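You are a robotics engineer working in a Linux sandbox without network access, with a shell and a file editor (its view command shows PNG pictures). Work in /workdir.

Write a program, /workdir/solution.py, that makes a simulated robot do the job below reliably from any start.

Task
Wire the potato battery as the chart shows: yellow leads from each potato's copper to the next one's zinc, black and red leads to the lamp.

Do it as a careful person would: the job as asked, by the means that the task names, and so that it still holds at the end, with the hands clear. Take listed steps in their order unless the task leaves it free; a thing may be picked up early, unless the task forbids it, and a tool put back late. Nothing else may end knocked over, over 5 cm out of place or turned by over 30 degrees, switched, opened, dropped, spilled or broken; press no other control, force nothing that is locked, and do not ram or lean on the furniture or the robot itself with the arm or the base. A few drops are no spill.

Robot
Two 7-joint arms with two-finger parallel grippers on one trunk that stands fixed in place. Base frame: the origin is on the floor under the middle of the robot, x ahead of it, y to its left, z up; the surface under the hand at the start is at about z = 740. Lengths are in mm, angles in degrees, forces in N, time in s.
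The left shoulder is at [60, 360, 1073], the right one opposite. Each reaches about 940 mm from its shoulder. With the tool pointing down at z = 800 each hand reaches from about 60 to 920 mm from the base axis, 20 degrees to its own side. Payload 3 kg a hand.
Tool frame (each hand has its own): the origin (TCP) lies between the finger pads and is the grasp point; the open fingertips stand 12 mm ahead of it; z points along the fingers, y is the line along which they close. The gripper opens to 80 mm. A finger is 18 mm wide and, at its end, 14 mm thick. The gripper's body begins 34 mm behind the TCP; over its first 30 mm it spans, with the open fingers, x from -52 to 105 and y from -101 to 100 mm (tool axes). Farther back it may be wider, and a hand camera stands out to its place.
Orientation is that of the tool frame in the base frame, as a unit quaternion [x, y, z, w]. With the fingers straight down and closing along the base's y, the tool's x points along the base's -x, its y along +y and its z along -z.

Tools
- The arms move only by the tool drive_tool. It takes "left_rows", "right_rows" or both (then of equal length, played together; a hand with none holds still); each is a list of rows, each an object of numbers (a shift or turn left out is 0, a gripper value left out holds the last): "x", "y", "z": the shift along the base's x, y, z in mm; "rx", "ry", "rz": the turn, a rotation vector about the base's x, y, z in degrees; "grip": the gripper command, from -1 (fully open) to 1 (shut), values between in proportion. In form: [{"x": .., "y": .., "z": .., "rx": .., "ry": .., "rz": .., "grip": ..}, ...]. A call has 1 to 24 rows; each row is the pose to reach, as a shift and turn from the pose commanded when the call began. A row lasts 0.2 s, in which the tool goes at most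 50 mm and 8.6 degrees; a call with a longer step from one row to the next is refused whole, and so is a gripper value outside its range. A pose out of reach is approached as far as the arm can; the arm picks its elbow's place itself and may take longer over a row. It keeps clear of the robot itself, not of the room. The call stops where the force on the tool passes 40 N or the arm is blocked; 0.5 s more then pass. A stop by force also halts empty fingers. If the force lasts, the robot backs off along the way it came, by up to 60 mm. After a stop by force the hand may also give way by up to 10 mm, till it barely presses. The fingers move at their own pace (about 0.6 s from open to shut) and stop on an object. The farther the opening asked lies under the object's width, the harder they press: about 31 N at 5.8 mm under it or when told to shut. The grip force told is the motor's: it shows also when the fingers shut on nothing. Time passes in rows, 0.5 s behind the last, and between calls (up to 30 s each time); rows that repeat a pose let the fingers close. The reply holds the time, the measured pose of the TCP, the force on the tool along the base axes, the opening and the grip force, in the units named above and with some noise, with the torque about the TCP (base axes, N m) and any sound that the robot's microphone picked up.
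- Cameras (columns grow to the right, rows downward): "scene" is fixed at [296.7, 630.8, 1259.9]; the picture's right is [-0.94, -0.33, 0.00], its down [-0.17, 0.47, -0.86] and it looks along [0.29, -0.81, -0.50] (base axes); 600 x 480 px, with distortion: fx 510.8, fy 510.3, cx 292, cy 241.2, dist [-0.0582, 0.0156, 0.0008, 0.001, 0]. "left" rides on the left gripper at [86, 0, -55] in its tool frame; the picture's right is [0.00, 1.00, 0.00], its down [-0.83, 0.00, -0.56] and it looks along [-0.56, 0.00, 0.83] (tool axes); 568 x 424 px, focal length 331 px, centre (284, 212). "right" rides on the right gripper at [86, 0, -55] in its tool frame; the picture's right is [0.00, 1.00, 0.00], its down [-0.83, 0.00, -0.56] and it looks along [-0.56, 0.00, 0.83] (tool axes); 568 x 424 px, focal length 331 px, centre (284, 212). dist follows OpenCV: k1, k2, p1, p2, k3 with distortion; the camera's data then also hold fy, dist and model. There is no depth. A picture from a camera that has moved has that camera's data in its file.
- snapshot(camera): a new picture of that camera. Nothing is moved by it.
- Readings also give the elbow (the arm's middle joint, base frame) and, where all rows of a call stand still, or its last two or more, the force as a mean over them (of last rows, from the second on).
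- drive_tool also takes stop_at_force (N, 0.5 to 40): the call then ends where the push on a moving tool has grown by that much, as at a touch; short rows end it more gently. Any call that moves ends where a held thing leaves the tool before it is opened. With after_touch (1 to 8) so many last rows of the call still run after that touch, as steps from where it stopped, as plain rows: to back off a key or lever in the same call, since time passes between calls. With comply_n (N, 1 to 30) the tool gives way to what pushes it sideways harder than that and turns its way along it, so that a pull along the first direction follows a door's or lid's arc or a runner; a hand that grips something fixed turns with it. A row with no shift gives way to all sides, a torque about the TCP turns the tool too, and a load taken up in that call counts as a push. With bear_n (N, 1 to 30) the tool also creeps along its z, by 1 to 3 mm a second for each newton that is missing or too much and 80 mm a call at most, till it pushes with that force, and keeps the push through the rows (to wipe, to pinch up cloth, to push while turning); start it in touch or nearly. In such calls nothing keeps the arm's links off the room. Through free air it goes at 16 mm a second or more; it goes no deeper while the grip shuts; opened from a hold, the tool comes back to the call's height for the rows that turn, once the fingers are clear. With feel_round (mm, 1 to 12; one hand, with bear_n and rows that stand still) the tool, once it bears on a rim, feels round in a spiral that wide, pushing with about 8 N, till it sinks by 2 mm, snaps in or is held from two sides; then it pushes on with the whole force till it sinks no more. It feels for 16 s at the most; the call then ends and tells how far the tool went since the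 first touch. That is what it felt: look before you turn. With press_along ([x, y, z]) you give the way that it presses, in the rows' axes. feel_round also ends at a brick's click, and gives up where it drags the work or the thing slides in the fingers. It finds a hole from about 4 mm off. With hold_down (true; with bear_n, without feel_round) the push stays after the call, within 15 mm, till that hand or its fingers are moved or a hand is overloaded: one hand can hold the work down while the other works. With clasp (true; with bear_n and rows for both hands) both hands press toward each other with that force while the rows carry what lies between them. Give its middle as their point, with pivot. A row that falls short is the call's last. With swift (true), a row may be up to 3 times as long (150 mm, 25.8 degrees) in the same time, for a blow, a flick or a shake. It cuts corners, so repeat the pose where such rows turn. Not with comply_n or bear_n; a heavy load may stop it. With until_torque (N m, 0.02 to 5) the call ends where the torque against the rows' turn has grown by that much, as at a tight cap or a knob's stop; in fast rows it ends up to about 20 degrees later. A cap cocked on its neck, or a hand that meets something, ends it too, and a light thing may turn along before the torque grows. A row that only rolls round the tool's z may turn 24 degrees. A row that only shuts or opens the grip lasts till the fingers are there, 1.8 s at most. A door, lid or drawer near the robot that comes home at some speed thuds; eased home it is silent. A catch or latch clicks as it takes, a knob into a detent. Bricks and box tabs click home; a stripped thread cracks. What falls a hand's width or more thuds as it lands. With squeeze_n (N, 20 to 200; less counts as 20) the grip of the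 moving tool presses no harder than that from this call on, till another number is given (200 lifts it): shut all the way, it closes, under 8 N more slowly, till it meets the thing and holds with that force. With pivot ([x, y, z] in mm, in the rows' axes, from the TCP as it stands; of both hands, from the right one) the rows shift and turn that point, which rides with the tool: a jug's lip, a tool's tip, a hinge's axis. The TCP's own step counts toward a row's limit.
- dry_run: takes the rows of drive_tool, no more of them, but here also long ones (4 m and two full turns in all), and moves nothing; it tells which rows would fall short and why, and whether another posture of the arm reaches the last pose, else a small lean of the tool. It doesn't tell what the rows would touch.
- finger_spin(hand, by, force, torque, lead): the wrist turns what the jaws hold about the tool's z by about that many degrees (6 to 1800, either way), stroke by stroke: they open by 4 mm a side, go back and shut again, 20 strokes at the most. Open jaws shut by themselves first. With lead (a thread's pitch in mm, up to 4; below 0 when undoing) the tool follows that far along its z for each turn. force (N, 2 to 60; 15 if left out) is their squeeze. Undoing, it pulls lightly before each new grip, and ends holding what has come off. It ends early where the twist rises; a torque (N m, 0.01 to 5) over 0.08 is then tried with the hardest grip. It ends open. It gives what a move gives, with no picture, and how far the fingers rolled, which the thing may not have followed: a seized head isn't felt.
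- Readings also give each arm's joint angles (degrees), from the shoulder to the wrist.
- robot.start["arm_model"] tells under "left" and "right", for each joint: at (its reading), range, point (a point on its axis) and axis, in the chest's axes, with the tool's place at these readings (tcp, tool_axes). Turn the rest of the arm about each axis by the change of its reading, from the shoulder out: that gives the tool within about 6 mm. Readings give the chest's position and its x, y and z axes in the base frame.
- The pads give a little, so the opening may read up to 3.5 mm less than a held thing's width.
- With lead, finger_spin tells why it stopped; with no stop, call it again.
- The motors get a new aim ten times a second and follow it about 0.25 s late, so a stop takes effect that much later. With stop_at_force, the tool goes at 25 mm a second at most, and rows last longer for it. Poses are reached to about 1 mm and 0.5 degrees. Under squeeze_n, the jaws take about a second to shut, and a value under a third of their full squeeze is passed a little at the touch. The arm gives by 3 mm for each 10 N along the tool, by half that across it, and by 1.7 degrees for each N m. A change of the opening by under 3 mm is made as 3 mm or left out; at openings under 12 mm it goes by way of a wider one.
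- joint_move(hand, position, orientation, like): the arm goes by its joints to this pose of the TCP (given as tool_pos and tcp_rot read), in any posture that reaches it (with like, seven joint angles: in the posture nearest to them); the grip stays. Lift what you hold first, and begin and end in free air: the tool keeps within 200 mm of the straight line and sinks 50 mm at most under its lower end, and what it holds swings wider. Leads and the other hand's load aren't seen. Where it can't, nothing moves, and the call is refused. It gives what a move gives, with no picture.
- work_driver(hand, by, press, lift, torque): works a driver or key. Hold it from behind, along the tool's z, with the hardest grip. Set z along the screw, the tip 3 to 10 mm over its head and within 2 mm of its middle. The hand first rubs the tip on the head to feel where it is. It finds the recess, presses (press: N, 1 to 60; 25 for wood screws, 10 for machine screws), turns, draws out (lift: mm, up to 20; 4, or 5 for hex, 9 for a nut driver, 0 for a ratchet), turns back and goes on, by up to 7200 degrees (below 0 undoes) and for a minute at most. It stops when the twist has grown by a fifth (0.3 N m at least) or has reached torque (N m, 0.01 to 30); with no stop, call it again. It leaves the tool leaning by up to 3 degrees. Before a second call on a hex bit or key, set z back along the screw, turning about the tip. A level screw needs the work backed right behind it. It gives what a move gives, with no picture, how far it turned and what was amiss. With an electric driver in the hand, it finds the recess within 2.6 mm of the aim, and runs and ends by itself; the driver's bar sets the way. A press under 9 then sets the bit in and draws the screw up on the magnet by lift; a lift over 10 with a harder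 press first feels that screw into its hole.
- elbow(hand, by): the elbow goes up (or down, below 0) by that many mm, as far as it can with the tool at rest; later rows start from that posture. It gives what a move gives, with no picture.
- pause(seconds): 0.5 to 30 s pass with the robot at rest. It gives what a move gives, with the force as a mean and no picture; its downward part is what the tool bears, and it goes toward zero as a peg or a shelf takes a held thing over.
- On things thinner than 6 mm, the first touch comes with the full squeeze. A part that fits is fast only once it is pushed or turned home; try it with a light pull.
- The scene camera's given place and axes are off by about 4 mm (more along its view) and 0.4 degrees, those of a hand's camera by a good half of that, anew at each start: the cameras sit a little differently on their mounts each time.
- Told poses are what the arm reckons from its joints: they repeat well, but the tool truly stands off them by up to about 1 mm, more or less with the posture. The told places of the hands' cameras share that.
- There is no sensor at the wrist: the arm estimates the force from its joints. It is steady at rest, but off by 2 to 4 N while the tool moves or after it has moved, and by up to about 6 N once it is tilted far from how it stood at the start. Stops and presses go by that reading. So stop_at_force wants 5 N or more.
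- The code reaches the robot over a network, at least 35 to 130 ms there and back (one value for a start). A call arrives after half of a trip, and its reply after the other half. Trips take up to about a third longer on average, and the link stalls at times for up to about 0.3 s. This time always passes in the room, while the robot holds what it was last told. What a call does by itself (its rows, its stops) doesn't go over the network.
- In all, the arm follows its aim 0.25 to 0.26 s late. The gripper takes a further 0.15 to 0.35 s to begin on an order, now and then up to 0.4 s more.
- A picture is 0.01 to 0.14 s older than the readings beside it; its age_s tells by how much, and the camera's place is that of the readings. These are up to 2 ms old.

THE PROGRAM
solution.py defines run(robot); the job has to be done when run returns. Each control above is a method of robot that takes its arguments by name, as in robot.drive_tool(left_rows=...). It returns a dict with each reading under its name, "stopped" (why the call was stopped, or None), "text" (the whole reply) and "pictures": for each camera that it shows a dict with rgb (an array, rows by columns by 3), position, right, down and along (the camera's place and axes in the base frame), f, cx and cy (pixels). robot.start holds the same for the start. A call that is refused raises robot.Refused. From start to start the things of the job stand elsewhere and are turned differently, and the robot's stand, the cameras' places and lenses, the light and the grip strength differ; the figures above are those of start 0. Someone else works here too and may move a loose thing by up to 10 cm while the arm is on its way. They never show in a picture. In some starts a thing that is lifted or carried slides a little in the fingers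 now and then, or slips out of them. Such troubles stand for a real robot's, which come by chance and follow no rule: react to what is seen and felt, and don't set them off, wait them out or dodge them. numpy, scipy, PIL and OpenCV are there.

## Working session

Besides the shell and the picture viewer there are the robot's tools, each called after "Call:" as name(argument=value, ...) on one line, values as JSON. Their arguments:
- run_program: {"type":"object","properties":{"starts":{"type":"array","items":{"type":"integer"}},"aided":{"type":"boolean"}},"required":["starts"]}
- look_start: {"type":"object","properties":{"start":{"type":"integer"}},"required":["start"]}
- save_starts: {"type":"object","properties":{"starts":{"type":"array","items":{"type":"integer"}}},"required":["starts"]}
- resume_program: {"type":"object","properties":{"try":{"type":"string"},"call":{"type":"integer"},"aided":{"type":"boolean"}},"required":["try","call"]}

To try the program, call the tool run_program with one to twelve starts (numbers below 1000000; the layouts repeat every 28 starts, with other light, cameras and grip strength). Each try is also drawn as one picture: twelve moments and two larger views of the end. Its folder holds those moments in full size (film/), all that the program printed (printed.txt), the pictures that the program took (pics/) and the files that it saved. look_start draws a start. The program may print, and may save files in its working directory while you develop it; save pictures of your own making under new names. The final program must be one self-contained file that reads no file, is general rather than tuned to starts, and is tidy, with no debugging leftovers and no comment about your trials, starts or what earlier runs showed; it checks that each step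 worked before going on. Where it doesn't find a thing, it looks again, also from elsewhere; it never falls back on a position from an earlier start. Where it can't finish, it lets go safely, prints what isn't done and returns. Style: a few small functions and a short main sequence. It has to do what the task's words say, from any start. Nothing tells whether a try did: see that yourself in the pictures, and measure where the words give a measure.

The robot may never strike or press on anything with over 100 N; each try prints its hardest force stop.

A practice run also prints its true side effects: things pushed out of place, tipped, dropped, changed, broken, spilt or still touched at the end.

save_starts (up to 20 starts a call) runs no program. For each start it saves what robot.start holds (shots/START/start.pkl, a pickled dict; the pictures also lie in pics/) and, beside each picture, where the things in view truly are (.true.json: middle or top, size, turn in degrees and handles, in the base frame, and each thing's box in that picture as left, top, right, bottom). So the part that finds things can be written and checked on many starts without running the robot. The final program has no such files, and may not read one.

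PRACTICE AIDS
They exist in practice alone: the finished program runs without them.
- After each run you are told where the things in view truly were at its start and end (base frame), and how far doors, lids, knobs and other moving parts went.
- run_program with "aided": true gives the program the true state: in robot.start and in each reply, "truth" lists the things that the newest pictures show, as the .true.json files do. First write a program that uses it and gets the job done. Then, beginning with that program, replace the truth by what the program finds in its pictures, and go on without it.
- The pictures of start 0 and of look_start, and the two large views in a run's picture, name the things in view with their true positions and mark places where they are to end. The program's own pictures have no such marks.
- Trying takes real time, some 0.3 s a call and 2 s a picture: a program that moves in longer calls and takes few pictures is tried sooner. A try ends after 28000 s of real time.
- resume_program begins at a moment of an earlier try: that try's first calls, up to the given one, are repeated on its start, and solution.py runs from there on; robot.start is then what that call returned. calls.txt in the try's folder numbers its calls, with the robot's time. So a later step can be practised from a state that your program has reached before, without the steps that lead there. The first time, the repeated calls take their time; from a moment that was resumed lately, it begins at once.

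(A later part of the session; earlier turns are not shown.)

```bash
cd /workdir && cat src/10_base.py src/20_motion.py
```

```text
"""Wire the potato battery.

Each lead is lifted off the table, its plugs are passed from hand to hand until one
hand holds them along their axis, and they are pushed into their holes under sight.
Lengths are in mm; poses are (position, rotation matrix) in the base frame.
"""
import functools
import itertools

import cv2
import numpy as np
from scipy import ndimage, optimize, stats
from scipy.sparse import csgraph
from scipy.spatial import cKDTree
from scipy.spatial.transform import Rotation

X, Y, Z = np.eye(3)
HANDS = ("left", "right")
SIDE = {"left": 1, "right": -1}
OTHER = {"left": "right", "right": "left"}
CAMERA_AT, CAMERA_PITCH = np.array([86.0, 0.0, -55.0]), 34.0
PADS = np.array([[0.0, -45.0, 2.0], [0.0, 45.0, 2.0]])
WRIST, EASY_REACH = 207.0, 765.0

TABLE, POTATO_TOP, RACK_TOP = 740.0, 47.5, 27.5
POTATOES = [(x, y) for x in (-45, 45) for y in (98, 0, -98)]
HOLES = {"1Zn": (-45, 118, 0), "1Cu": (-45, 78, 0), "2Zn": (-45, 20, 0), "2Cu": (-45, -20, 0),
         "3Zn": (-45, -78, 0), "3Cu": (-45, -118, 0), "4Zn": (45, -118, 0), "4Cu": (45, -78, 0),
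         "5Zn": (45, -20, 0), "5Cu": (45, 20, 0), "6Zn": (45, 78, 0), "6Cu": (45, 118, 0),
         "black socket": (-45, 187.2, 4), "red socket": (45, 187.2, 4)}
LEADS = [("yellow", {"copper": f"{n}Cu", "zinc": f"{n + 1}Zn"}) for n in range(1, 6)]
LEADS += [("black", {"zinc": "1Zn", "black": "black socket"}), ("red", {"copper": "6Cu", "red": "red socket"})]
USUAL_TINT = np.array([0.04, 0.0, 0.11])
COLOURS = ("yellow", "black", "red")
LAMP_LEAD = {"zinc": "black", "copper": "red"}
BODY, RADIUS, TIP, SLEEVE, CORD = 26.0, 6.5, 18.0, 7.0, 290.0
REACH, GRIP_APART, V_PITCH, PATIENCE = BODY / 2 + TIP, 22.5, 50.0, 8


class Setback(Exception):
    """A step did not work out; the lead in work is begun anew."""


class LostFromSight(Setback):
    """A plug is not where it was seen a moment ago."""


# ---------------------------------------------------------------- geometry

def unit(v):
    v = np.asarray(v, float)
    return v / (np.linalg.norm(v, axis=-1, keepdims=True) + 1e-12)


def turn(axis, degrees):
    return Rotation.from_rotvec(unit(axis) * np.radians(degrees)).as_matrix()


def rotvec(R):
    return np.degrees(Rotation.from_matrix(R).as_rotvec())


def angle(a, b):
    return np.degrees(np.arccos(np.clip(unit(a) @ unit(b), -1, 1)))


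def level_with(a, b):
    """The smallest turn that takes one direction to another."""
    return turn(np.cross(a, b) + 1e-9 * X, angle(a, b))


def frame(z, x):
    """Tool axes with the fingers along z and the camera's side towards x."""
    z = unit(z)
    x = unit(x - z * (x @ z))
    return np.column_stack([x, np.cross(z, x), z])


def viewpoint(eye, target, up):
    """The tool pose that puts the hand's camera at eye, looking at target."""
    R = frame(target - eye, up) @ turn(Y, CAMERA_PITCH)
    return eye - R @ CAMERA_AT, R


def grid(xs, ys, z):
    return np.stack(np.broadcast_arrays(xs[:, None], ys[None, :], float(z)), -1)


def box_points(xs, ys, zs):
    return np.array(list(itertools.product(xs, ys, zs)), float)


def sample(image, uv, nearest=False):
    """The image's values at the pixels uv (any shape); zero outside."""
    flat = np.asarray(uv, np.float32).reshape(-1, 2)
    count = len(flat)
    flat = np.resize(flat, (count // 1024 + 1, 1024, 2))
    out = cv2.remap(image, flat, None, cv2.INTER_NEAREST if nearest else cv2.INTER_LINEAR)
    return out.reshape((-1,) + image.shape[2:])[:count].reshape(uv.shape[:-1] + image.shape[2:])


@functools.lru_cache(maxsize=8)
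def beside_fingers(shape, opening):
    """One where a hand's camera sees past its own fingers."""
    down, across = np.indices(shape) - np.array(shape)[:, None, None] / 2
    return np.float32((down < 80) | (np.abs(across) < 1.55 * opening - 6))


def kept(make):
    """Keeps a map with values from 0 to 1 with its picture, in bytes."""
    @functools.wraps(make)
    def get(picture, *arguments):
        if (make, arguments) not in picture.maps:
            picture.maps[make, arguments] = np.uint8(np.clip(make(picture, *arguments), 0, 1) * 255)
        return picture.maps[make, arguments] * np.float32(1 / 255)

    return get


@functools.lru_cache(maxsize=7)
def logarithm(picture, tint):
    """A picture's colours on a logarithmic scale, without the camera's cast."""
    return cv2.LUT(picture.rgb, np.float32(np.log(np.arange(256.0) + 10)[:, None, None] - tint))


class Picture:
    """A picture of a hand's camera, placed by the hand's pose and the camera's calibration."""

    def __init__(self, data, hand, pose, opening, correction, tint):
        self.hand, self.pose, self.tint, self.rgb, self.maps = hand, pose, tint, data["rgb"], {}
        self.f, self.centre = data["f"], np.array([data["cx"], data["cy"]]) - 0.5
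        self.told = np.column_stack([data["right"], data["down"], data["along"]])
        self.clear = beside_fingers(self.rgb.shape[:2], round(opening))
        self.correct(correction)

    def correct(self, correction):
        self.eye = self.pose[0] + self.pose[1] @ CAMERA_AT + self.told @ correction[:3]
        self.axes = self.told @ Rotation.from_rotvec(np.radians(correction[3:])).as_matrix()

    @property
    def log(self):
        return logarithm(self, tuple(self.tint))

    @property
    def light(self):
        return cv2.transform(self.log, np.full((1, 3), 1 / 3))

    @property
    def warm(self):
        """Red over green; grey has none of it."""
        return self.log[..., 0] - self.log[..., 1]

    @property
    def yellow(self):
        """Green over blue; grey has none of it."""
        return self.log[..., 1] - self.log[..., 2]

    def project(self, points):
        local = (points - self.eye) @ self.axes
        return self.f * local[..., :2] / np.maximum(local[..., 2:], 1.0) + self.centre

    def ray(self, uv):
        xy = (np.asarray(uv, float) - self.centre) / self.f
        return unit(np.concatenate([xy, np.ones_like(xy[..., :1])], -1) @ self.axes.T)

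    def on_level(self, uv, z):
        ray = self.ray(uv)
        return self.eye + ray * ((z - self.eye[2]) / ray[..., 2])[..., None]

    def lookup(self, image, points):
        return sample(image, self.project(points))


def share(pictures, test, points):
    """For each point, the share of the pictures that show it in which it passes a colour test."""
    seen = sum(p.lookup(p.clear, points) for p in pictures)
    return sum(p.lookup(p.clear * test(p), points) for p in pictures) / np.maximum(seen, 1)


# ---------------------------------------------------------------- the arms

class Arm:
    """One arm's kinematics, to tell ahead whether its joints allow a way."""

    def __init__(self, start, hand):
        model, chest = start["arm_model"][hand], np.array(start["chest axes"]).T
        origin = np.array(start["chest position"])
        self.zero, self.range = np.radians(model["at"]), np.radians(model["range"])
        self.points, self.axes = model["point"] @ chest.T + origin, model["axis"] @ chest.T
        self.tcp, self.tool = chest @ model["tcp"] + origin, chest @ np.array(model["tool_axes"]).T

    def forward(self, joints):
        R, shift, points, axes = np.eye(3), np.zeros(3), [], []
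        turns = Rotation.from_rotvec(self.axes * (joints - self.zero)[:, None]).as_matrix()
        for point, axis, M in zip(self.points, self.axes, turns):
            points.append(R @ point + shift)
            axes.append(R @ axis)
            shift, R = shift + R @ (point - M @ point), R @ M
        return R @ self.tcp + shift, R @ self.tool, np.array(points), np.array(axes)

    def follow(self, joints, poses):
        """The joints at the end of a way, and the least room (degrees) that they have on its second half."""
        low, high = self.range.T
        room = []
        for position, R in poses:
            for _ in range(4):
                at, tool, points, axes = self.forward(joints)
                error = np.r_[(position - at) / 300, np.radians(rotvec(R @ tool.T))]
                J = np.r_[np.cross(axes, at - points).T / 300, axes.T]
                inverse = J.T @ np.linalg.inv(J @ J.T + 1e-3 * np.eye(6))
                strain = (2 * joints - low - high) / (high - low)
                step = inverse @ error - (np.eye(7) - inverse @ J) @ (0.1 * strain ** 5)
                joints = np.clip(joints + step * min(1, 0.4 / np.abs(step).max()), low, high)
            spare = np.minimum(joints - low - np.radians([0, 0, 0, 20, 0, 0, 0]), high - joints)
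            room.append(np.degrees(spare.min()) - 300 * np.linalg.norm(error))
        return joints, min(room[len(room) // 2:])

    def plan(self, joints, start, goal):
        """The better of the two ways round for the wrist: (way, joints at its end, room)."""
        swing = unit(np.cross(start[1][:, 2], goal[1][:, 2]) + 1e-9 * X), angle(start[1][:, 2], goal[1][:, 2])
        roll = rotvec((turn(*swing) @ start[1]).T @ goal[1])[2]
        options = []
        for twist in (roll, roll - 360 * np.sign(roll)):
            way = Way(start, goal[0] - start[0], swing, twist)
            count = 2 + int(max(way.length / 100, way.turned / 20))
            options.append((way, *self.follow(joints, [way.at(t) for t in np.linspace(0, 1, count + 1)[1:]])))
            if options[-1][2] > 8 or abs(roll) < 25:
                break
        return max(options, key=lambda option: option[2])


class Way:
    """A straight move, along which the tool swings its axis over and rolls about it."""

    def __init__(self, start, shift, swing, twist):
        self.start, self.shift, self.swing, self.twist = start, shift, swing, twist
        self.length, self.turned = np.linalg.norm(shift), np.hypot(swing[1], twist)

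    def at(self, t):
        return self.start[0] + t * self.shift, turn(self.swing[0], t * self.swing[1]) @ self.start[1] @ turn(Z, t * self.twist)


class Rig:
    """The robot, with its last readings and its cameras' calibration."""

    def __init__(self, robot):
        self.robot, self.state = robot, robot.start
        self.arms = {hand: Arm(robot.start, hand) for hand in HANDS}
        self.correction = {hand: np.zeros(6) for hand in HANDS}
        self.tint = {hand: USUAL_TINT for hand in HANDS}
        self.aim = {hand: self.pose(hand) for hand in HANDS}
        self.shut = dict.fromkeys(HANDS, False)

    def pose(self, hand):
        return np.array(self.state[hand + "_tool_pos"]), Rotation.from_quat(self.state[hand + "_tcp_rot"]).as_matrix()

    def joints(self, hand):
        return np.radians(self.state[hand + "_joint angles"])

    def width(self, hand):
        return self.state[hand + "_grip_width"]

    def force(self, hand):
        return np.array(self.state[hand + "_contact_force"])

    def stretch(self, hand, pose):
        """How far a pose puts the wrist from the shoulder."""
        return np.linalg.norm(pose[0] - WRIST * pose[1][:, 2] - self.arms[hand].points[1])

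    def within_reach(self, hand, pose):
        """The pose, drawn level towards the shoulder as far as the arm needs."""
        inward = unit((self.arms[hand].points[1] - pose[0]) * [1, 1, 0])
        return pose[0] + inward * 1.15 * max(self.stretch(hand, pose) - EASY_REACH, 0), pose[1]

    def plan(self, hand, goal):
        return self.arms[hand].plan(self.joints(hand), self.aim[hand], goal)

    def drive(self, poses, **options):
        """One call through the listed poses of each hand; tells why it stopped, if it did."""
        rows = {}
        for hand, path in poses.items():
            position, R = self.aim[hand]
            steps = [np.r_[p - position, rotvec(M @ R.T)].tolist() for p, M in path]
            rows[hand + "_rows"] = [dict(zip(("x", "y", "z", "rx", "ry", "rz"), step)) for step in steps]
        self.state = self.robot.drive_tool(**rows, **options)
        lost = self.state["stopped"] or "out of reach" in self.state["text"]
        self.aim.update({hand: self.pose(hand) if lost else path[-1] for hand, path in poses.items()})
        return self.state["stopped"]

    def move(self, goals, step=45.0):
        """Takes the hands to their goals together, starting and ending gently."""
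        ways = {hand: self.plan(hand, goal)[0] for hand, goal in goals.items()}
        rows = max(max(way.length / step, way.turned / 7.5) for way in ways.values())
        count = int(rows + (1.9 if rows > 1 else 1))
        pace = np.ones(count)
        pace[[0, -1]] = 0.55
        times = np.cumsum(pace) / pace.sum()
        for part in np.array_split(times, (count - 1) // 22 + 1):
            stopped = self.drive({hand: [way.at(t) for t in part] for hand, way in ways.items()})
            if stopped or any(self.missed(hand, way.at(part[-1])) for hand, way in ways.items()):
                raise Setback(f"a move fell short ({stopped or 'out of reach'})")

    def missed(self, hand, goal):
        position, R = self.pose(hand)
        return np.linalg.norm(position - goal[0]) > 6 or np.linalg.norm(rotvec(R @ goal[1].T)) > 4

    def shift(self, hand, by, step=45.0):
        position, R = self.aim[hand]
        self.move({hand: (position + by, R)}, step)

    def grip(self, hand, width):
        self.state = self.robot.drive_tool(**{hand + "_rows": [{"grip": 1 - width / 40}]})
        self.shut[hand] = width == 0
        return self.width(hand)

    def has_plug(self, hand):
        return 9.5 < self.width(hand) < 14.5

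    def wait(self, seconds):
        self.state = self.robot.pause(seconds=seconds)

    def look(self, hand):
        data = self.robot.snapshot(camera=hand)["pictures"][hand]
        return Picture(data, hand, self.pose(hand), self.width(hand), self.correction[hand], self.tint[hand])
```

```bash
cd /workdir && cat src/30_board.py src/40_cords.py src/50_plugs.py
```

```text
# ---------------------------------------------------------------- the board

def is_potato(picture):
    return (picture.yellow > 0.26) & (picture.warm < 0.17)


def rough_board(pictures):
    """The middle of the six potatoes, or None where they are not in view."""
    xs, ys = np.arange(250.0, 850, 2), np.arange(-500.0, 400, 2)
    seen = share(pictures, is_potato, grid(xs, ys, TABLE + POTATO_TOP))
    pattern = np.full((91, 161), -0.5, np.float32)
    for x, y in POTATOES:
        cv2.ellipse(pattern, (80 + y // 2, 45 + x // 2), (19, 13), 0, 0, 360, 1, -1)
    match = cv2.filter2D(seen, -1, pattern, borderType=cv2.BORDER_CONSTANT)
    i, j = np.unravel_index(match.argmax(), match.shape)
    return np.array([xs[i], ys[j], TABLE + POTATO_TOP]) if match.max() > 0.4 * (pattern > 0).sum() else None


def find_hole(picture, near, reach):
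    """The pixel of a potato's hole that lies within reach of a point, or None."""
    steps = np.arange(-reach - 7, reach + 7.1, 0.5)
    points = grid(steps + near[0], steps + near[1], near[2])
    patch = picture.lookup(picture.log, points)
    flesh = np.median(patch.reshape(-1, 3), 0)
    if patch.min() <= 0 or flesh[1] - flesh[2] < 0.2 or flesh[0] - flesh[1] > 0.2:
        return None
    change = patch - flesh
    weight = np.maximum(-2 * change.mean(2), (change[..., 2] - change[..., 1]) / 0.27)
    labels, count = ndimage.label(weight > 0.55)
    for label in range(1, count + 1):
        spot = labels == label
        if 30 < spot.sum() < 260 and not (spot[[0, -1]].any() or spot[:, [0, -1]].any()):
            mass = np.clip(weight - 0.3, 0, 0.5) * ndimage.binary_dilation(spot, iterations=2)
            middle = (points * mass[..., None]).sum((0, 1)) / mass.sum()
            if np.linalg.norm(middle - near) < reach:
                return picture.project(middle)
    return None


def find_socket(picture, near, reach):
    """The pixel of a lamp's socket within reach of a point, by its concentric rings, or None."""
    steps, bearings = np.arange(-reach, reach + 0.1, 0.25), np.radians(np.arange(0, 360, 15))
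    middles = grid(steps + near[0], steps + near[1], near[2]).reshape(-1, 3)
    rings = np.arange(1.0, 5.6, 0.5)[:, None, None] * np.column_stack([np.cos(bearings), np.sin(bearings), 0 * bearings])
    light = picture.lookup(picture.light, middles[:, None, None] + rings)
    roundness = light.mean(2).var(1) / (light.var((1, 2)) + 0.002)
    return picture.project(middles[roundness.argmax()]) if roundness.max() > 0.6 else None


def find_pads(pictures):
    """The pixels of the middles of an open hand's two dark pads."""
    grey = np.percentile([picture.rgb[300:].mean(2) for picture in pictures], 70, axis=0)
    dark = ndimage.binary_opening(grey < 0.6 * np.median(grey), np.ones((3, 3)))
    labels = ndimage.label(dark)[0]
    pads = [np.bincount(half[half > 0], minlength=1).argmax() for half in np.array_split(labels, 2, axis=1)]
    return np.array([ndimage.center_of_mass(ndimage.binary_fill_holes(labels == pad))[::-1] for pad in pads]) + [0, 300]


class Board:
    """The board's place. Its own axes start in the middle of the potatoes' tops."""

    def __init__(self, middle, yaw=0.0):
        self.middle, self.R = middle, turn(Z, yaw)

    def point(self, local):
        return self.middle + np.asarray(local, float) @ self.R.T

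    def local(self, points):
        return (points - self.middle) @ self.R


def calibrate(pictures, middle):
    """Fits the board's place and both cameras' mounts to the holes and the fingers' pads in the pictures."""
    holes = np.array([hole for name, hole in HOLES.items() if name[0].isdigit()], float)
    prior = np.r_[np.zeros(4), [0.05, 0.05, 0.05, 0.5, 0.5, 0.5] * 2]
    views = [[picture for picture in pictures if picture.hand == hand] for hand in HANDS]
    pads = [(own[0], own[0].pose[0] + PADS @ own[0].pose[1].T, find_pads(own)) for own in views]

    def apply(guess):
        corrections = dict(zip(HANDS, guess[4:].reshape(2, 6)))
        for picture in pictures:
            picture.correct(corrections[picture.hand])
        return Board(middle + guess[:3], guess[3]), corrections

    def misfit(guess, sightings):
        points = apply(guess)[0].point(holes)
        errors = [p.project(points[k]) - pixel for p, k, pixel in sightings] + [(p.project(at) - pixels).ravel() for p, at, pixels in pads] * 4
        return np.concatenate(errors + [prior * guess])

    guess = np.zeros(16)
    for reach in (11, 7, 4):
        points = apply(guess)[0].point(holes)
        sightings = [(p, k, find_hole(p, point, reach)) for p in pictures for k, point in enumerate(points)]
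        sightings = [sighting for sighting in sightings if sighting[2] is not None]
        if any(sum(p.hand == hand for p, _, _ in sightings) < 15 for hand in HANDS):
            raise Setback("too few of the board's holes were seen")
        guess = optimize.least_squares(misfit, guess, args=(sightings,), loss="soft_l1", f_scale=0.7).x
    return apply(guess)


def tint_of(pictures, board):
    """A camera's colour cast, judged by the potatoes."""
    points = board.point([(x, y, 0) for x, y in POTATOES])
    flesh = np.concatenate([(p.lookup(p.log, points) + p.tint)[p.lookup(p.clear, points) > 0.9] for p in pictures])
    return np.median(flesh - flesh[:, 1:2], 0) - [0.09, 0.0, -0.33]


class Scenery:
    """What stands on the table, as a map of heights over the board's axes."""
    XS, YS = np.arange(-340.0, 440, 2), np.arange(-620.0, 680, 2)

    def __init__(self, board, pictures):
        self.board, self.table = board, board.middle[2] - POTATO_TOP
        self.x, self.y = x, y = np.meshgrid(self.XS, self.YS, indexing="ij")
        self.heights = np.full(x.shape, self.table, np.float32)
        self.add((np.abs(x) < 101) & (y > -158) & (y < 221), 20.5)
        self.add((np.abs(x) < 66) & (np.abs(y - 187) < 25), POTATO_TOP + 4)
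        self.add(np.hypot(x, y - 187) < 10, POTATO_TOP + 20)
        for px, py in POTATOES:
            self.add(np.abs((x - px) / 29) ** 3 + np.abs((y - py) / 42) ** 3 < 1, POTATO_TOP)
        self.add(x > 285, 1000)
        self.rack_holes = np.concatenate([self.add_rack(pictures, 1, 6), self.add_rack(pictures, -1, 8)])
        self.add_chart(pictures)

    def add(self, where, height):
        self.heights = np.where(where, np.maximum(self.heights, self.table + height), self.heights).astype(np.float32)

    def level(self, height):
        return self.board.point(grid(self.XS, self.YS, height - POTATO_TOP))

    def add_rack(self, pictures, side, holes):
        """Finds the rack on one side of the board; returns its holes."""
        wood = share(pictures, lambda p: (p.warm > 0.17) & (p.warm < 0.6) & (p.yellow < 0.75 * p.warm + 0.05), self.level(RACK_TOP))
        wood *= (np.abs(self.y - 31 - 280 * side) < 95) & (np.abs(self.x) < 260)
        half = np.array([20 * holes - 6, 21.5])

        def outline(x, y, yaw):
            return np.maximum(np.abs(x * np.cos(yaw) + y * np.sin(yaw)) - half[0], np.abs(y * np.cos(yaw) - x * np.sin(yaw)) - half[1])

        fits = []
        for yaw in np.radians(np.arange(-15, 15.1, 0.75)):
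            distance = outline(*np.mgrid[-180:181:2, -80:81:2], yaw)
            match = cv2.filter2D(wood, -1, np.float32((distance < 0) - 0.5 * (distance < 8)))
            fits.append((match.max(), yaw, np.unravel_index(match.argmax(), match.shape)))
        _, yaw, cell = max(fits)
        self.add(outline(self.x - self.x[cell], self.y - self.y[cell], yaw) < 1, RACK_TOP)
        along = 40 * (np.arange(holes) - (holes - 1) / 2)[:, None] * [np.cos(yaw), np.sin(yaw), 0]
        return self.level(RACK_TOP)[cell] + along @ self.board.R.T

    def add_chart(self, pictures):
        """Finds the chart by the lower edge of its tan panel."""
        tan = share(pictures, lambda p: (p.yellow > 0.17) & (p.warm < 0.3), self.level(52)) > 0.5
        tan = ndimage.binary_opening(tan & (self.x > 118) & (np.abs(self.y - 31) < 330), np.ones((5, 9)))
        edge = np.where(tan.any(0), self.XS[tan.argmax(0)], np.inf)
        if np.isfinite(edge).sum() < 100:
            raise Setback("the chart was not seen")
        inside = edge < np.percentile(edge[np.isfinite(edge)], 30) + 14
        slope, offset = stats.siegelslopes(edge[inside], self.YS[inside])
        first, last = self.YS[inside][[0, -1]]
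        behind = self.x - (offset - 16 + slope * self.y)
        self.add((behind > 0) & (np.abs(self.y - (first + last) / 2) < 214), np.minimum(behind * 3.55 + 3, 310))

    def with_posts(self, tops):
        """The heights, with upright plugs that reach up to the given points."""
        heights = self.heights.copy()
        for top in tops:
            x, y, _ = self.board.local(top)
            heights[np.hypot(self.x - x, self.y - y) < RADIUS + 1] = top[2]
        return heights

    def height(self, points, heights=None):
        cells = (self.board.local(points)[..., 1::-1] - [self.YS[0], self.XS[0]]) / 2
        return np.maximum(sample(self.heights if heights is None else heights, cells, nearest=True), self.table)

    def shows(self, picture, points):
        """Whether the picture has a free view of the points."""
        rise = (picture.eye - points) / np.maximum(picture.eye[2] - points[..., 2:], 20)
        free = picture.lookup(picture.clear, points) > 0.9
        for climb in (7, 18, 40):
            free &= self.height(points + climb * rise) < points[..., 2] + climb
        return free


# ---------------------------------------------------------------- cords

@kept
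def cord_map(picture, colour):
    """From 0 to 1: how much each pixel looks like the middle of a cord of that colour."""
    if colour == "yellow":
        value = (picture.yellow - 1.2 * np.maximum(picture.warm - 0.2, 0)) / 0.3
    elif colour == "red":
        value = (picture.warm - 1.6 * np.maximum(picture.yellow, 0)) / 0.4
    else:
        value = -(picture.light + 1.5 * np.maximum(np.abs(picture.warm) + np.abs(picture.yellow) - 0.2, 0)) / 0.6
    value = cv2.GaussianBlur(value, (0, 0), 1.0)
    ridge = cv2.morphologyEx(value, cv2.MORPH_TOPHAT, cv2.getStructuringElement(cv2.MORPH_ELLIPSE, (13, 13)))
    if colour == "black":
        ridge *= np.abs(picture.warm) + np.abs(picture.yellow) < 0.3
    else:
        ridge *= value > 0.4
    peak = cv2.dilate(ridge, np.ones((5, 5)))
    return ridge / np.maximum(peak, 0.7) * picture.clear


def sweep(pictures, maps, seeds, scenery, rise, pool):
    """Slides each picture's seed pixels along their rays till the other pictures' maps agree.

    Seeds within pool pixels of each other vote together. Returns the points and their scores.
    """
    found, scores = [np.zeros((0, 3))], [np.zeros(0)]
    for picture, pixels in zip(pictures, seeds):
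        low = scenery.board.local(picture.on_level(pixels, scenery.table + 20))
        pixels = pixels[(np.abs(low[:, 0] - 35) < 275) & (np.abs(low[:, 1] - 30) < 500)]
        if not len(pixels):
            continue
        points = picture.on_level(pixels[:, None], scenery.table + rise)
        votes, seen = np.zeros((2,) + points.shape[:2])
        for other, image in zip(pictures, maps):
            if other is not picture and np.linalg.norm(other.eye - picture.eye) < 260:
                shown = scenery.shows(other, points)
                votes += shown * other.lookup(image, points)
                seen += shown
        score = votes / np.maximum(seen + 0.4, 2.4) * (points[..., 2] > scenery.height(points) - 2) - rise / 2000
        near = np.linalg.norm(pixels[:, None] - pixels, axis=2) <= pool
        score = (2 * near @ score / near.sum(1, keepdims=True) + score) / 3
        best = np.arange(len(pixels)), score.argmax(1)
        rival = np.where(np.abs(rise - rise[best[1], None]) > (7 if pool else 25), score, 0).max(1)
        found.append(points[best])
        scores.append(score[best] * (score[best] > rival + 0.07))
    return np.concatenate(found), np.concatenate(scores)


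def crest_pixels(image):
    crest = (image >= cv2.dilate(image, np.ones((1, 5)))) | (image >= cv2.dilate(image, np.ones((5, 1))))
    pixels = np.argwhere(crest & (image > 0.6))[:, ::-1]
    return pixels[np.unique(pixels // 3, axis=0, return_index=True)[1]]


def trace_cords(pictures, scenery, colour):
    """Points along the cords of one colour."""
    maps = [cord_map(picture, colour) for picture in pictures]
    rise = np.r_[np.arange(0.5, 60, 1.0), np.arange(60, 200, 2.0)]
    points, scores = sweep(pictures, maps, [crest_pixels(image) for image in maps], scenery, rise, 7)
    fittings = scenery.board.point([(-45, 186, 0), (0, 186, 8), (45, 186, 0)])
    return thin_out(points[(scores > 0.5) & (cKDTree(fittings).query(points)[0] > 17)])


def thin_out(points):
    """Averages the points along each cord and drops stray ones."""
    if len(points) < 10:
        return np.zeros((0, 3))
    groups = [group for group in cKDTree(points).query_ball_point(points, 3.0) if len(group) > 2]
    points = np.array([points[group].mean(0) for group in groups]).reshape(-1, 3)
    points = points[np.unique(points // 2.5, axis=0, return_index=True)[1]]
    _, piece = csgraph.connected_components(links(points))
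    return points[np.bincount(piece)[piece] > 9]


def links(points, reach=7.0):
    tree = cKDTree(points)
    return tree.sparse_distance_matrix(tree, reach).tocsr()


# ---------------------------------------------------------------- plugs

@kept
def plug_map(picture, kind):
    """From 0 to 1: how much each pixel has the colour of such a plug's body."""
    def near(warm, yellow, warm_spread, yellow_spread):
        return np.exp(-(((picture.warm - warm) / warm_spread) ** 2 + ((picture.yellow - yellow) / yellow_spread) ** 2) ** 2 / 2)

    if kind == "copper":
        return near(0.58, 0.62, 0.22, 0.3) * np.clip((picture.light - 3.5) / 0.4, 0, 1)
    if kind == "red":
        return near(1.0, 0.05, 0.42, 0.22)
    if kind == "black":
        return near(0, 0, 0.15, 0.15) * np.clip((4.55 - picture.light) / 0.35, 0, 1)
    return near(0, 0, 0.09, 0.09) * np.clip((picture.light - 3.9) / 0.3, 0, 1)


class Plug:
    """A plug as seen: the middle of its body, its axis (towards the tip) and how well it fits the pictures.

    A copper plug also has the direction of its strip's width; for round pins that is zero.
    """

    def __init__(self, kind, middle, axis, score=0.0, strip=np.zeros(3)):
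        self.kind, self.middle, self.axis, self.score, self.strip, self.colour = kind, middle, axis, score, strip, None

    def at(self, along):
        return self.middle + np.multiply.outer(along, self.axis)

    def in_tool(self, pose):
        return Plug(self.kind, (self.middle - pose[0]) @ pose[1], self.axis @ pose[1], self.score, self.strip @ pose[1])

    def in_room(self, pose):
        return Plug(self.kind, pose[0] + pose[1] @ self.middle, pose[1] @ self.axis, self.score, pose[1] @ self.strip)


def outline_of_body():
    """Points round the body's outline: along its axis (-1 to 1), across it, and on its end faces' rims."""
    rim = np.radians([15, 35, 55, 125, 145, 165])
    sides = [(along, across, 0) for along in np.linspace(-0.8, 0.8, 5) for across in (-1, 1)]
    return np.array(sides + [(end, np.cos(a), end * np.sin(a)) for end in (-1, 1) for a in rim])


OUTLINE = outline_of_body()


def plug_fit(picture, colour, middles, axes, blur):
    """How well each pose explains one picture, and how much of it the picture shows."""
    view = middles - picture.eye
    gap = blur * np.linalg.norm(view[0]) / picture.f
    across = unit(np.cross(axes, view))
    rim = np.cross(across, axes) * -np.sign((axes * view).sum(1))[:, None]
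    basis = np.stack([axes, across, rim], 1)

    def pixels(local):
        return picture.project(middles[:, None] + np.asarray(local, float) @ basis)

    def contrast(a, b):
        return np.tanh(np.linalg.norm(sample(picture.log, a) - sample(picture.log, b), axis=-1) / 0.5)

    size = np.array([BODY / 2, RADIUS, RADIUS])
    inner, outer, core = pixels(OUTLINE * (size - gap)), pixels(OUTLINE * (size + gap)), pixels(OUTLINE * size * 0.55)
    pin, left, right = (pixels([(BODY / 2 + along, off, 0) for along in (6, 9, 12, 15)]) for off in (0, -5, 5))
    sleeve = pixels([(-BODY / 2 - along, off, 0) for along in (2, 5) for off in (-1.5, 1.5)])
    edge = contrast(inner, outer) + sample(colour, inner) - 0.7 * sample(colour, outer) + 0.5 * sample(colour, core)
    ends = 0.3 * np.minimum(contrast(pin, left), contrast(pin, right)).mean(1) + 0.15 * sample(colour, sleeve).mean(1)
    shown = sample(picture.clear, outer)
    return ((edge * shown).mean(1) + ends * shown.mean(1)) / 2.5, shown.mean(1)


def search(scores, poses, blurs):
    """Draws ever narrower round the best poses (middle and axis); returns the very best and its score."""
    draw = np.random.default_rng(0).normal
    for blur in blurs:
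        poses[:, 3:] = unit(poses[:, 3:])
        score = scores(poses, blur)
        best = poses[np.argsort(-score)[:30]]
        alike = best * np.where(best[:, 3:] @ best[0, 3:] < 0, -1, 1)[:, None] ** [0, 0, 0, 1, 1, 1]
        scatter = np.linalg.cholesky(np.cov(alike.T) + np.diag(np.repeat([0.1, 0.005], 3) ** 2))
        drawn = best[np.minimum(np.abs(draw(size=280) * 10), 29).astype(int)] + 0.7 * draw(size=(280, 6)) @ scatter.T
        poses = np.r_[best, drawn, best * [1, 1, 1, -1, -1, -1]]
    return best[0, :3], best[0, 3:], score.max()


def scattered(middle, axis, spread, lean):
    shifts, leans = np.random.default_rng(1).normal(size=(2, 1200, 3))
    return np.c_[middle + shifts * spread, axis + leans * lean]


def likeness(pictures, kind, middles, axes, blur):
    fits = np.array([plug_fit(picture, plug_map(picture, kind), middles, axes, blur) for picture in pictures])
    return fits[:, 0].sum(0) / np.maximum(fits[:, 1].sum(0), 0.7 * len(pictures))


def fit_plug(pictures, kind, middle, axis, spread, lean):
    """The pose near a guess that explains the pictures' colours best."""
    def scores(poses, blur):
        return likeness(pictures, kind, poses[:, :3], poses[:, 3:], blur) - (poses[:, 3:] @ axis < 0)

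    return Plug(kind, *search(scores, scattered(middle, axis, spread, lean), np.geomspace(np.clip(spread, 1.5, 3.5), 1.2, 9)))


@functools.lru_cache
def sharp_edges(kind, from_behind):
    """Points on a plug's edges with their outward normals: along the axis, across it, and towards the far front rim."""
    def arc(along, radius, side, degrees):
        return [(along, radius * c, radius * s, 0.72 * s, c, 0.72 * s)
                for c, s in zip(np.cos(np.radians(degrees)), side * np.sin(np.radians(degrees)))]

    def flanks(alongs, radius):
        return [(along, side * radius, 0, 0, side, 0) for along in alongs for side in (-1, 1)]

    rows = flanks(np.linspace(-9, 11, 5), RADIUS) + arc(13, RADIUS, 1, (25, 45, 65, 115, 135, 155))
    rows += arc(-12.3, 6.3, -1, (20, 35, 50, 130, 145, 160))
    if from_behind:
        rows += arc(-12, 6.3, 1, (45, 75, 105, 135)) + arc(-20.1, 2.4, -1, (20, 45, 135, 160)) + flanks([-18.6], 2.6)
    else:
        rows += arc(13, RADIUS, -1, range(30, 151, 20))
    rows += [(REACH, across, 1.8 * (kind == "copper"), 0.72, 0, 0.72) for across in (-0.3, -0.1, 0.1, 0.3)]
    return np.array(rows + flanks((22, 25.5), 1.7) * (kind != "copper"))


def sharpness(picture, kind, poses, blur):
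    """How strongly a close picture changes across the edges of a plug in each pose."""
    middles, axes = poses[:, :3], poses[:, 3:]
    view = middles - picture.eye
    gap, from_behind = blur * np.linalg.norm(view[0]) / picture.f, bool(axes[0] @ view[0] > 0)
    across, edges = unit(np.cross(axes, view)), sharp_edges(kind, from_behind)
    basis = np.stack([axes, across, np.cross(across, axes) * (-1 if from_behind else 1)], 1)
    inner, outer = (picture.lookup(picture.log, middles[:, None] + (edges[:, :3] + k * gap * edges[:, 3:]) @ basis) for k in (-1, 1))
    step = np.linalg.norm(inner - outer, axis=-1)
    return (step / (step + 0.3)).mean(1)


def sharpen(pictures, plug):
    """The plug's pose, made exact by its edges in close pictures."""
    def scores(poses, blur):
        return np.mean([sharpness(picture, plug.kind, poses, blur) for picture in pictures], 0) - (poses[:, 3:] @ plug.axis < 0.9)

    return Plug(plug.kind, *search(scores, scattered(plug.middle, plug.axis, 1.2, 0.08), np.geomspace(2.5, 0.9, 10)))


def fit_held(picture, pose, plug):
    """A plug between the pads, in the tool's axes; it may have slid or swivelled there from where it was."""
    position, R = pose
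    grey = np.exp(-((picture.warm / 0.16) ** 2 + (picture.yellow / 0.16) ** 2) ** 2 / 2)
    colour = grey if plug.kind in ("zinc", "black") else np.clip(picture.warm / 0.2 - 0.75, 0, 1)
    inside = np.r_[box_points((-12, -4, 4), (-4.5, 4.5), [0]), box_points([-12], (-3.5, 3.5), (-4, 4)), box_points((-15, -18), (-2, 2), [0])]

    def scores(poses, blur):
        middles, axes = position + poses[:, :3] @ R.T, poses[:, 3:] @ R.T
        basis = np.stack([axes, np.broadcast_to(R[:, 1], axes.shape), np.cross(axes, R[:, 1])], 1)
        filled = picture.lookup(colour, middles[:, None] + inside @ basis).mean(1)
        skew = 0.004 * poses[:, 1] ** 2 + 12 * poses[:, 4] ** 2 + (poses[:, 3:] @ plug.axis < 0.6)
        slid, swivelled = np.linalg.norm((poses[:, :3] - plug.middle)[:, ::2], axis=1), np.linalg.norm(poses[:, 3:] - plug.axis, axis=1)
        moved = 0.03 * np.tanh(slid / 3) + 0.025 * np.tanh(swivelled / 0.1)
        return sharpness(picture, plug.kind, np.c_[middles, axes], blur) + 0.4 * (filled - 1) - skew - moved

    fits = []
    for swivel, spread in ((0, 1.0), (0, 4.0), (-16, 3.0), (16, 3.0)):
        M = turn(Y, swivel)
        poses = scattered(M @ plug.middle, M @ plug.axis, [spread, 0.6, spread], [0.03 * spread, 0.005, 0.03 * spread])
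        fits.append(search(scores, poses, np.geomspace(2.2, 0.9, 10)))
    return Plug(plug.kind, *max(fits, key=lambda fit: fit[2]), plug.strip)


def blob_map(picture, kind, distance):
    """Peaks at 1 in the middle of patches that have a plug's colour and are at least as wide."""
    colour, size = plug_map(picture, kind), 3.5 * picture.f / distance
    return (cv2.GaussianBlur(colour, (0, 0), size) - cv2.GaussianBlur(colour, (0, 0), 4 * size)) * 1.6 * picture.clear
```

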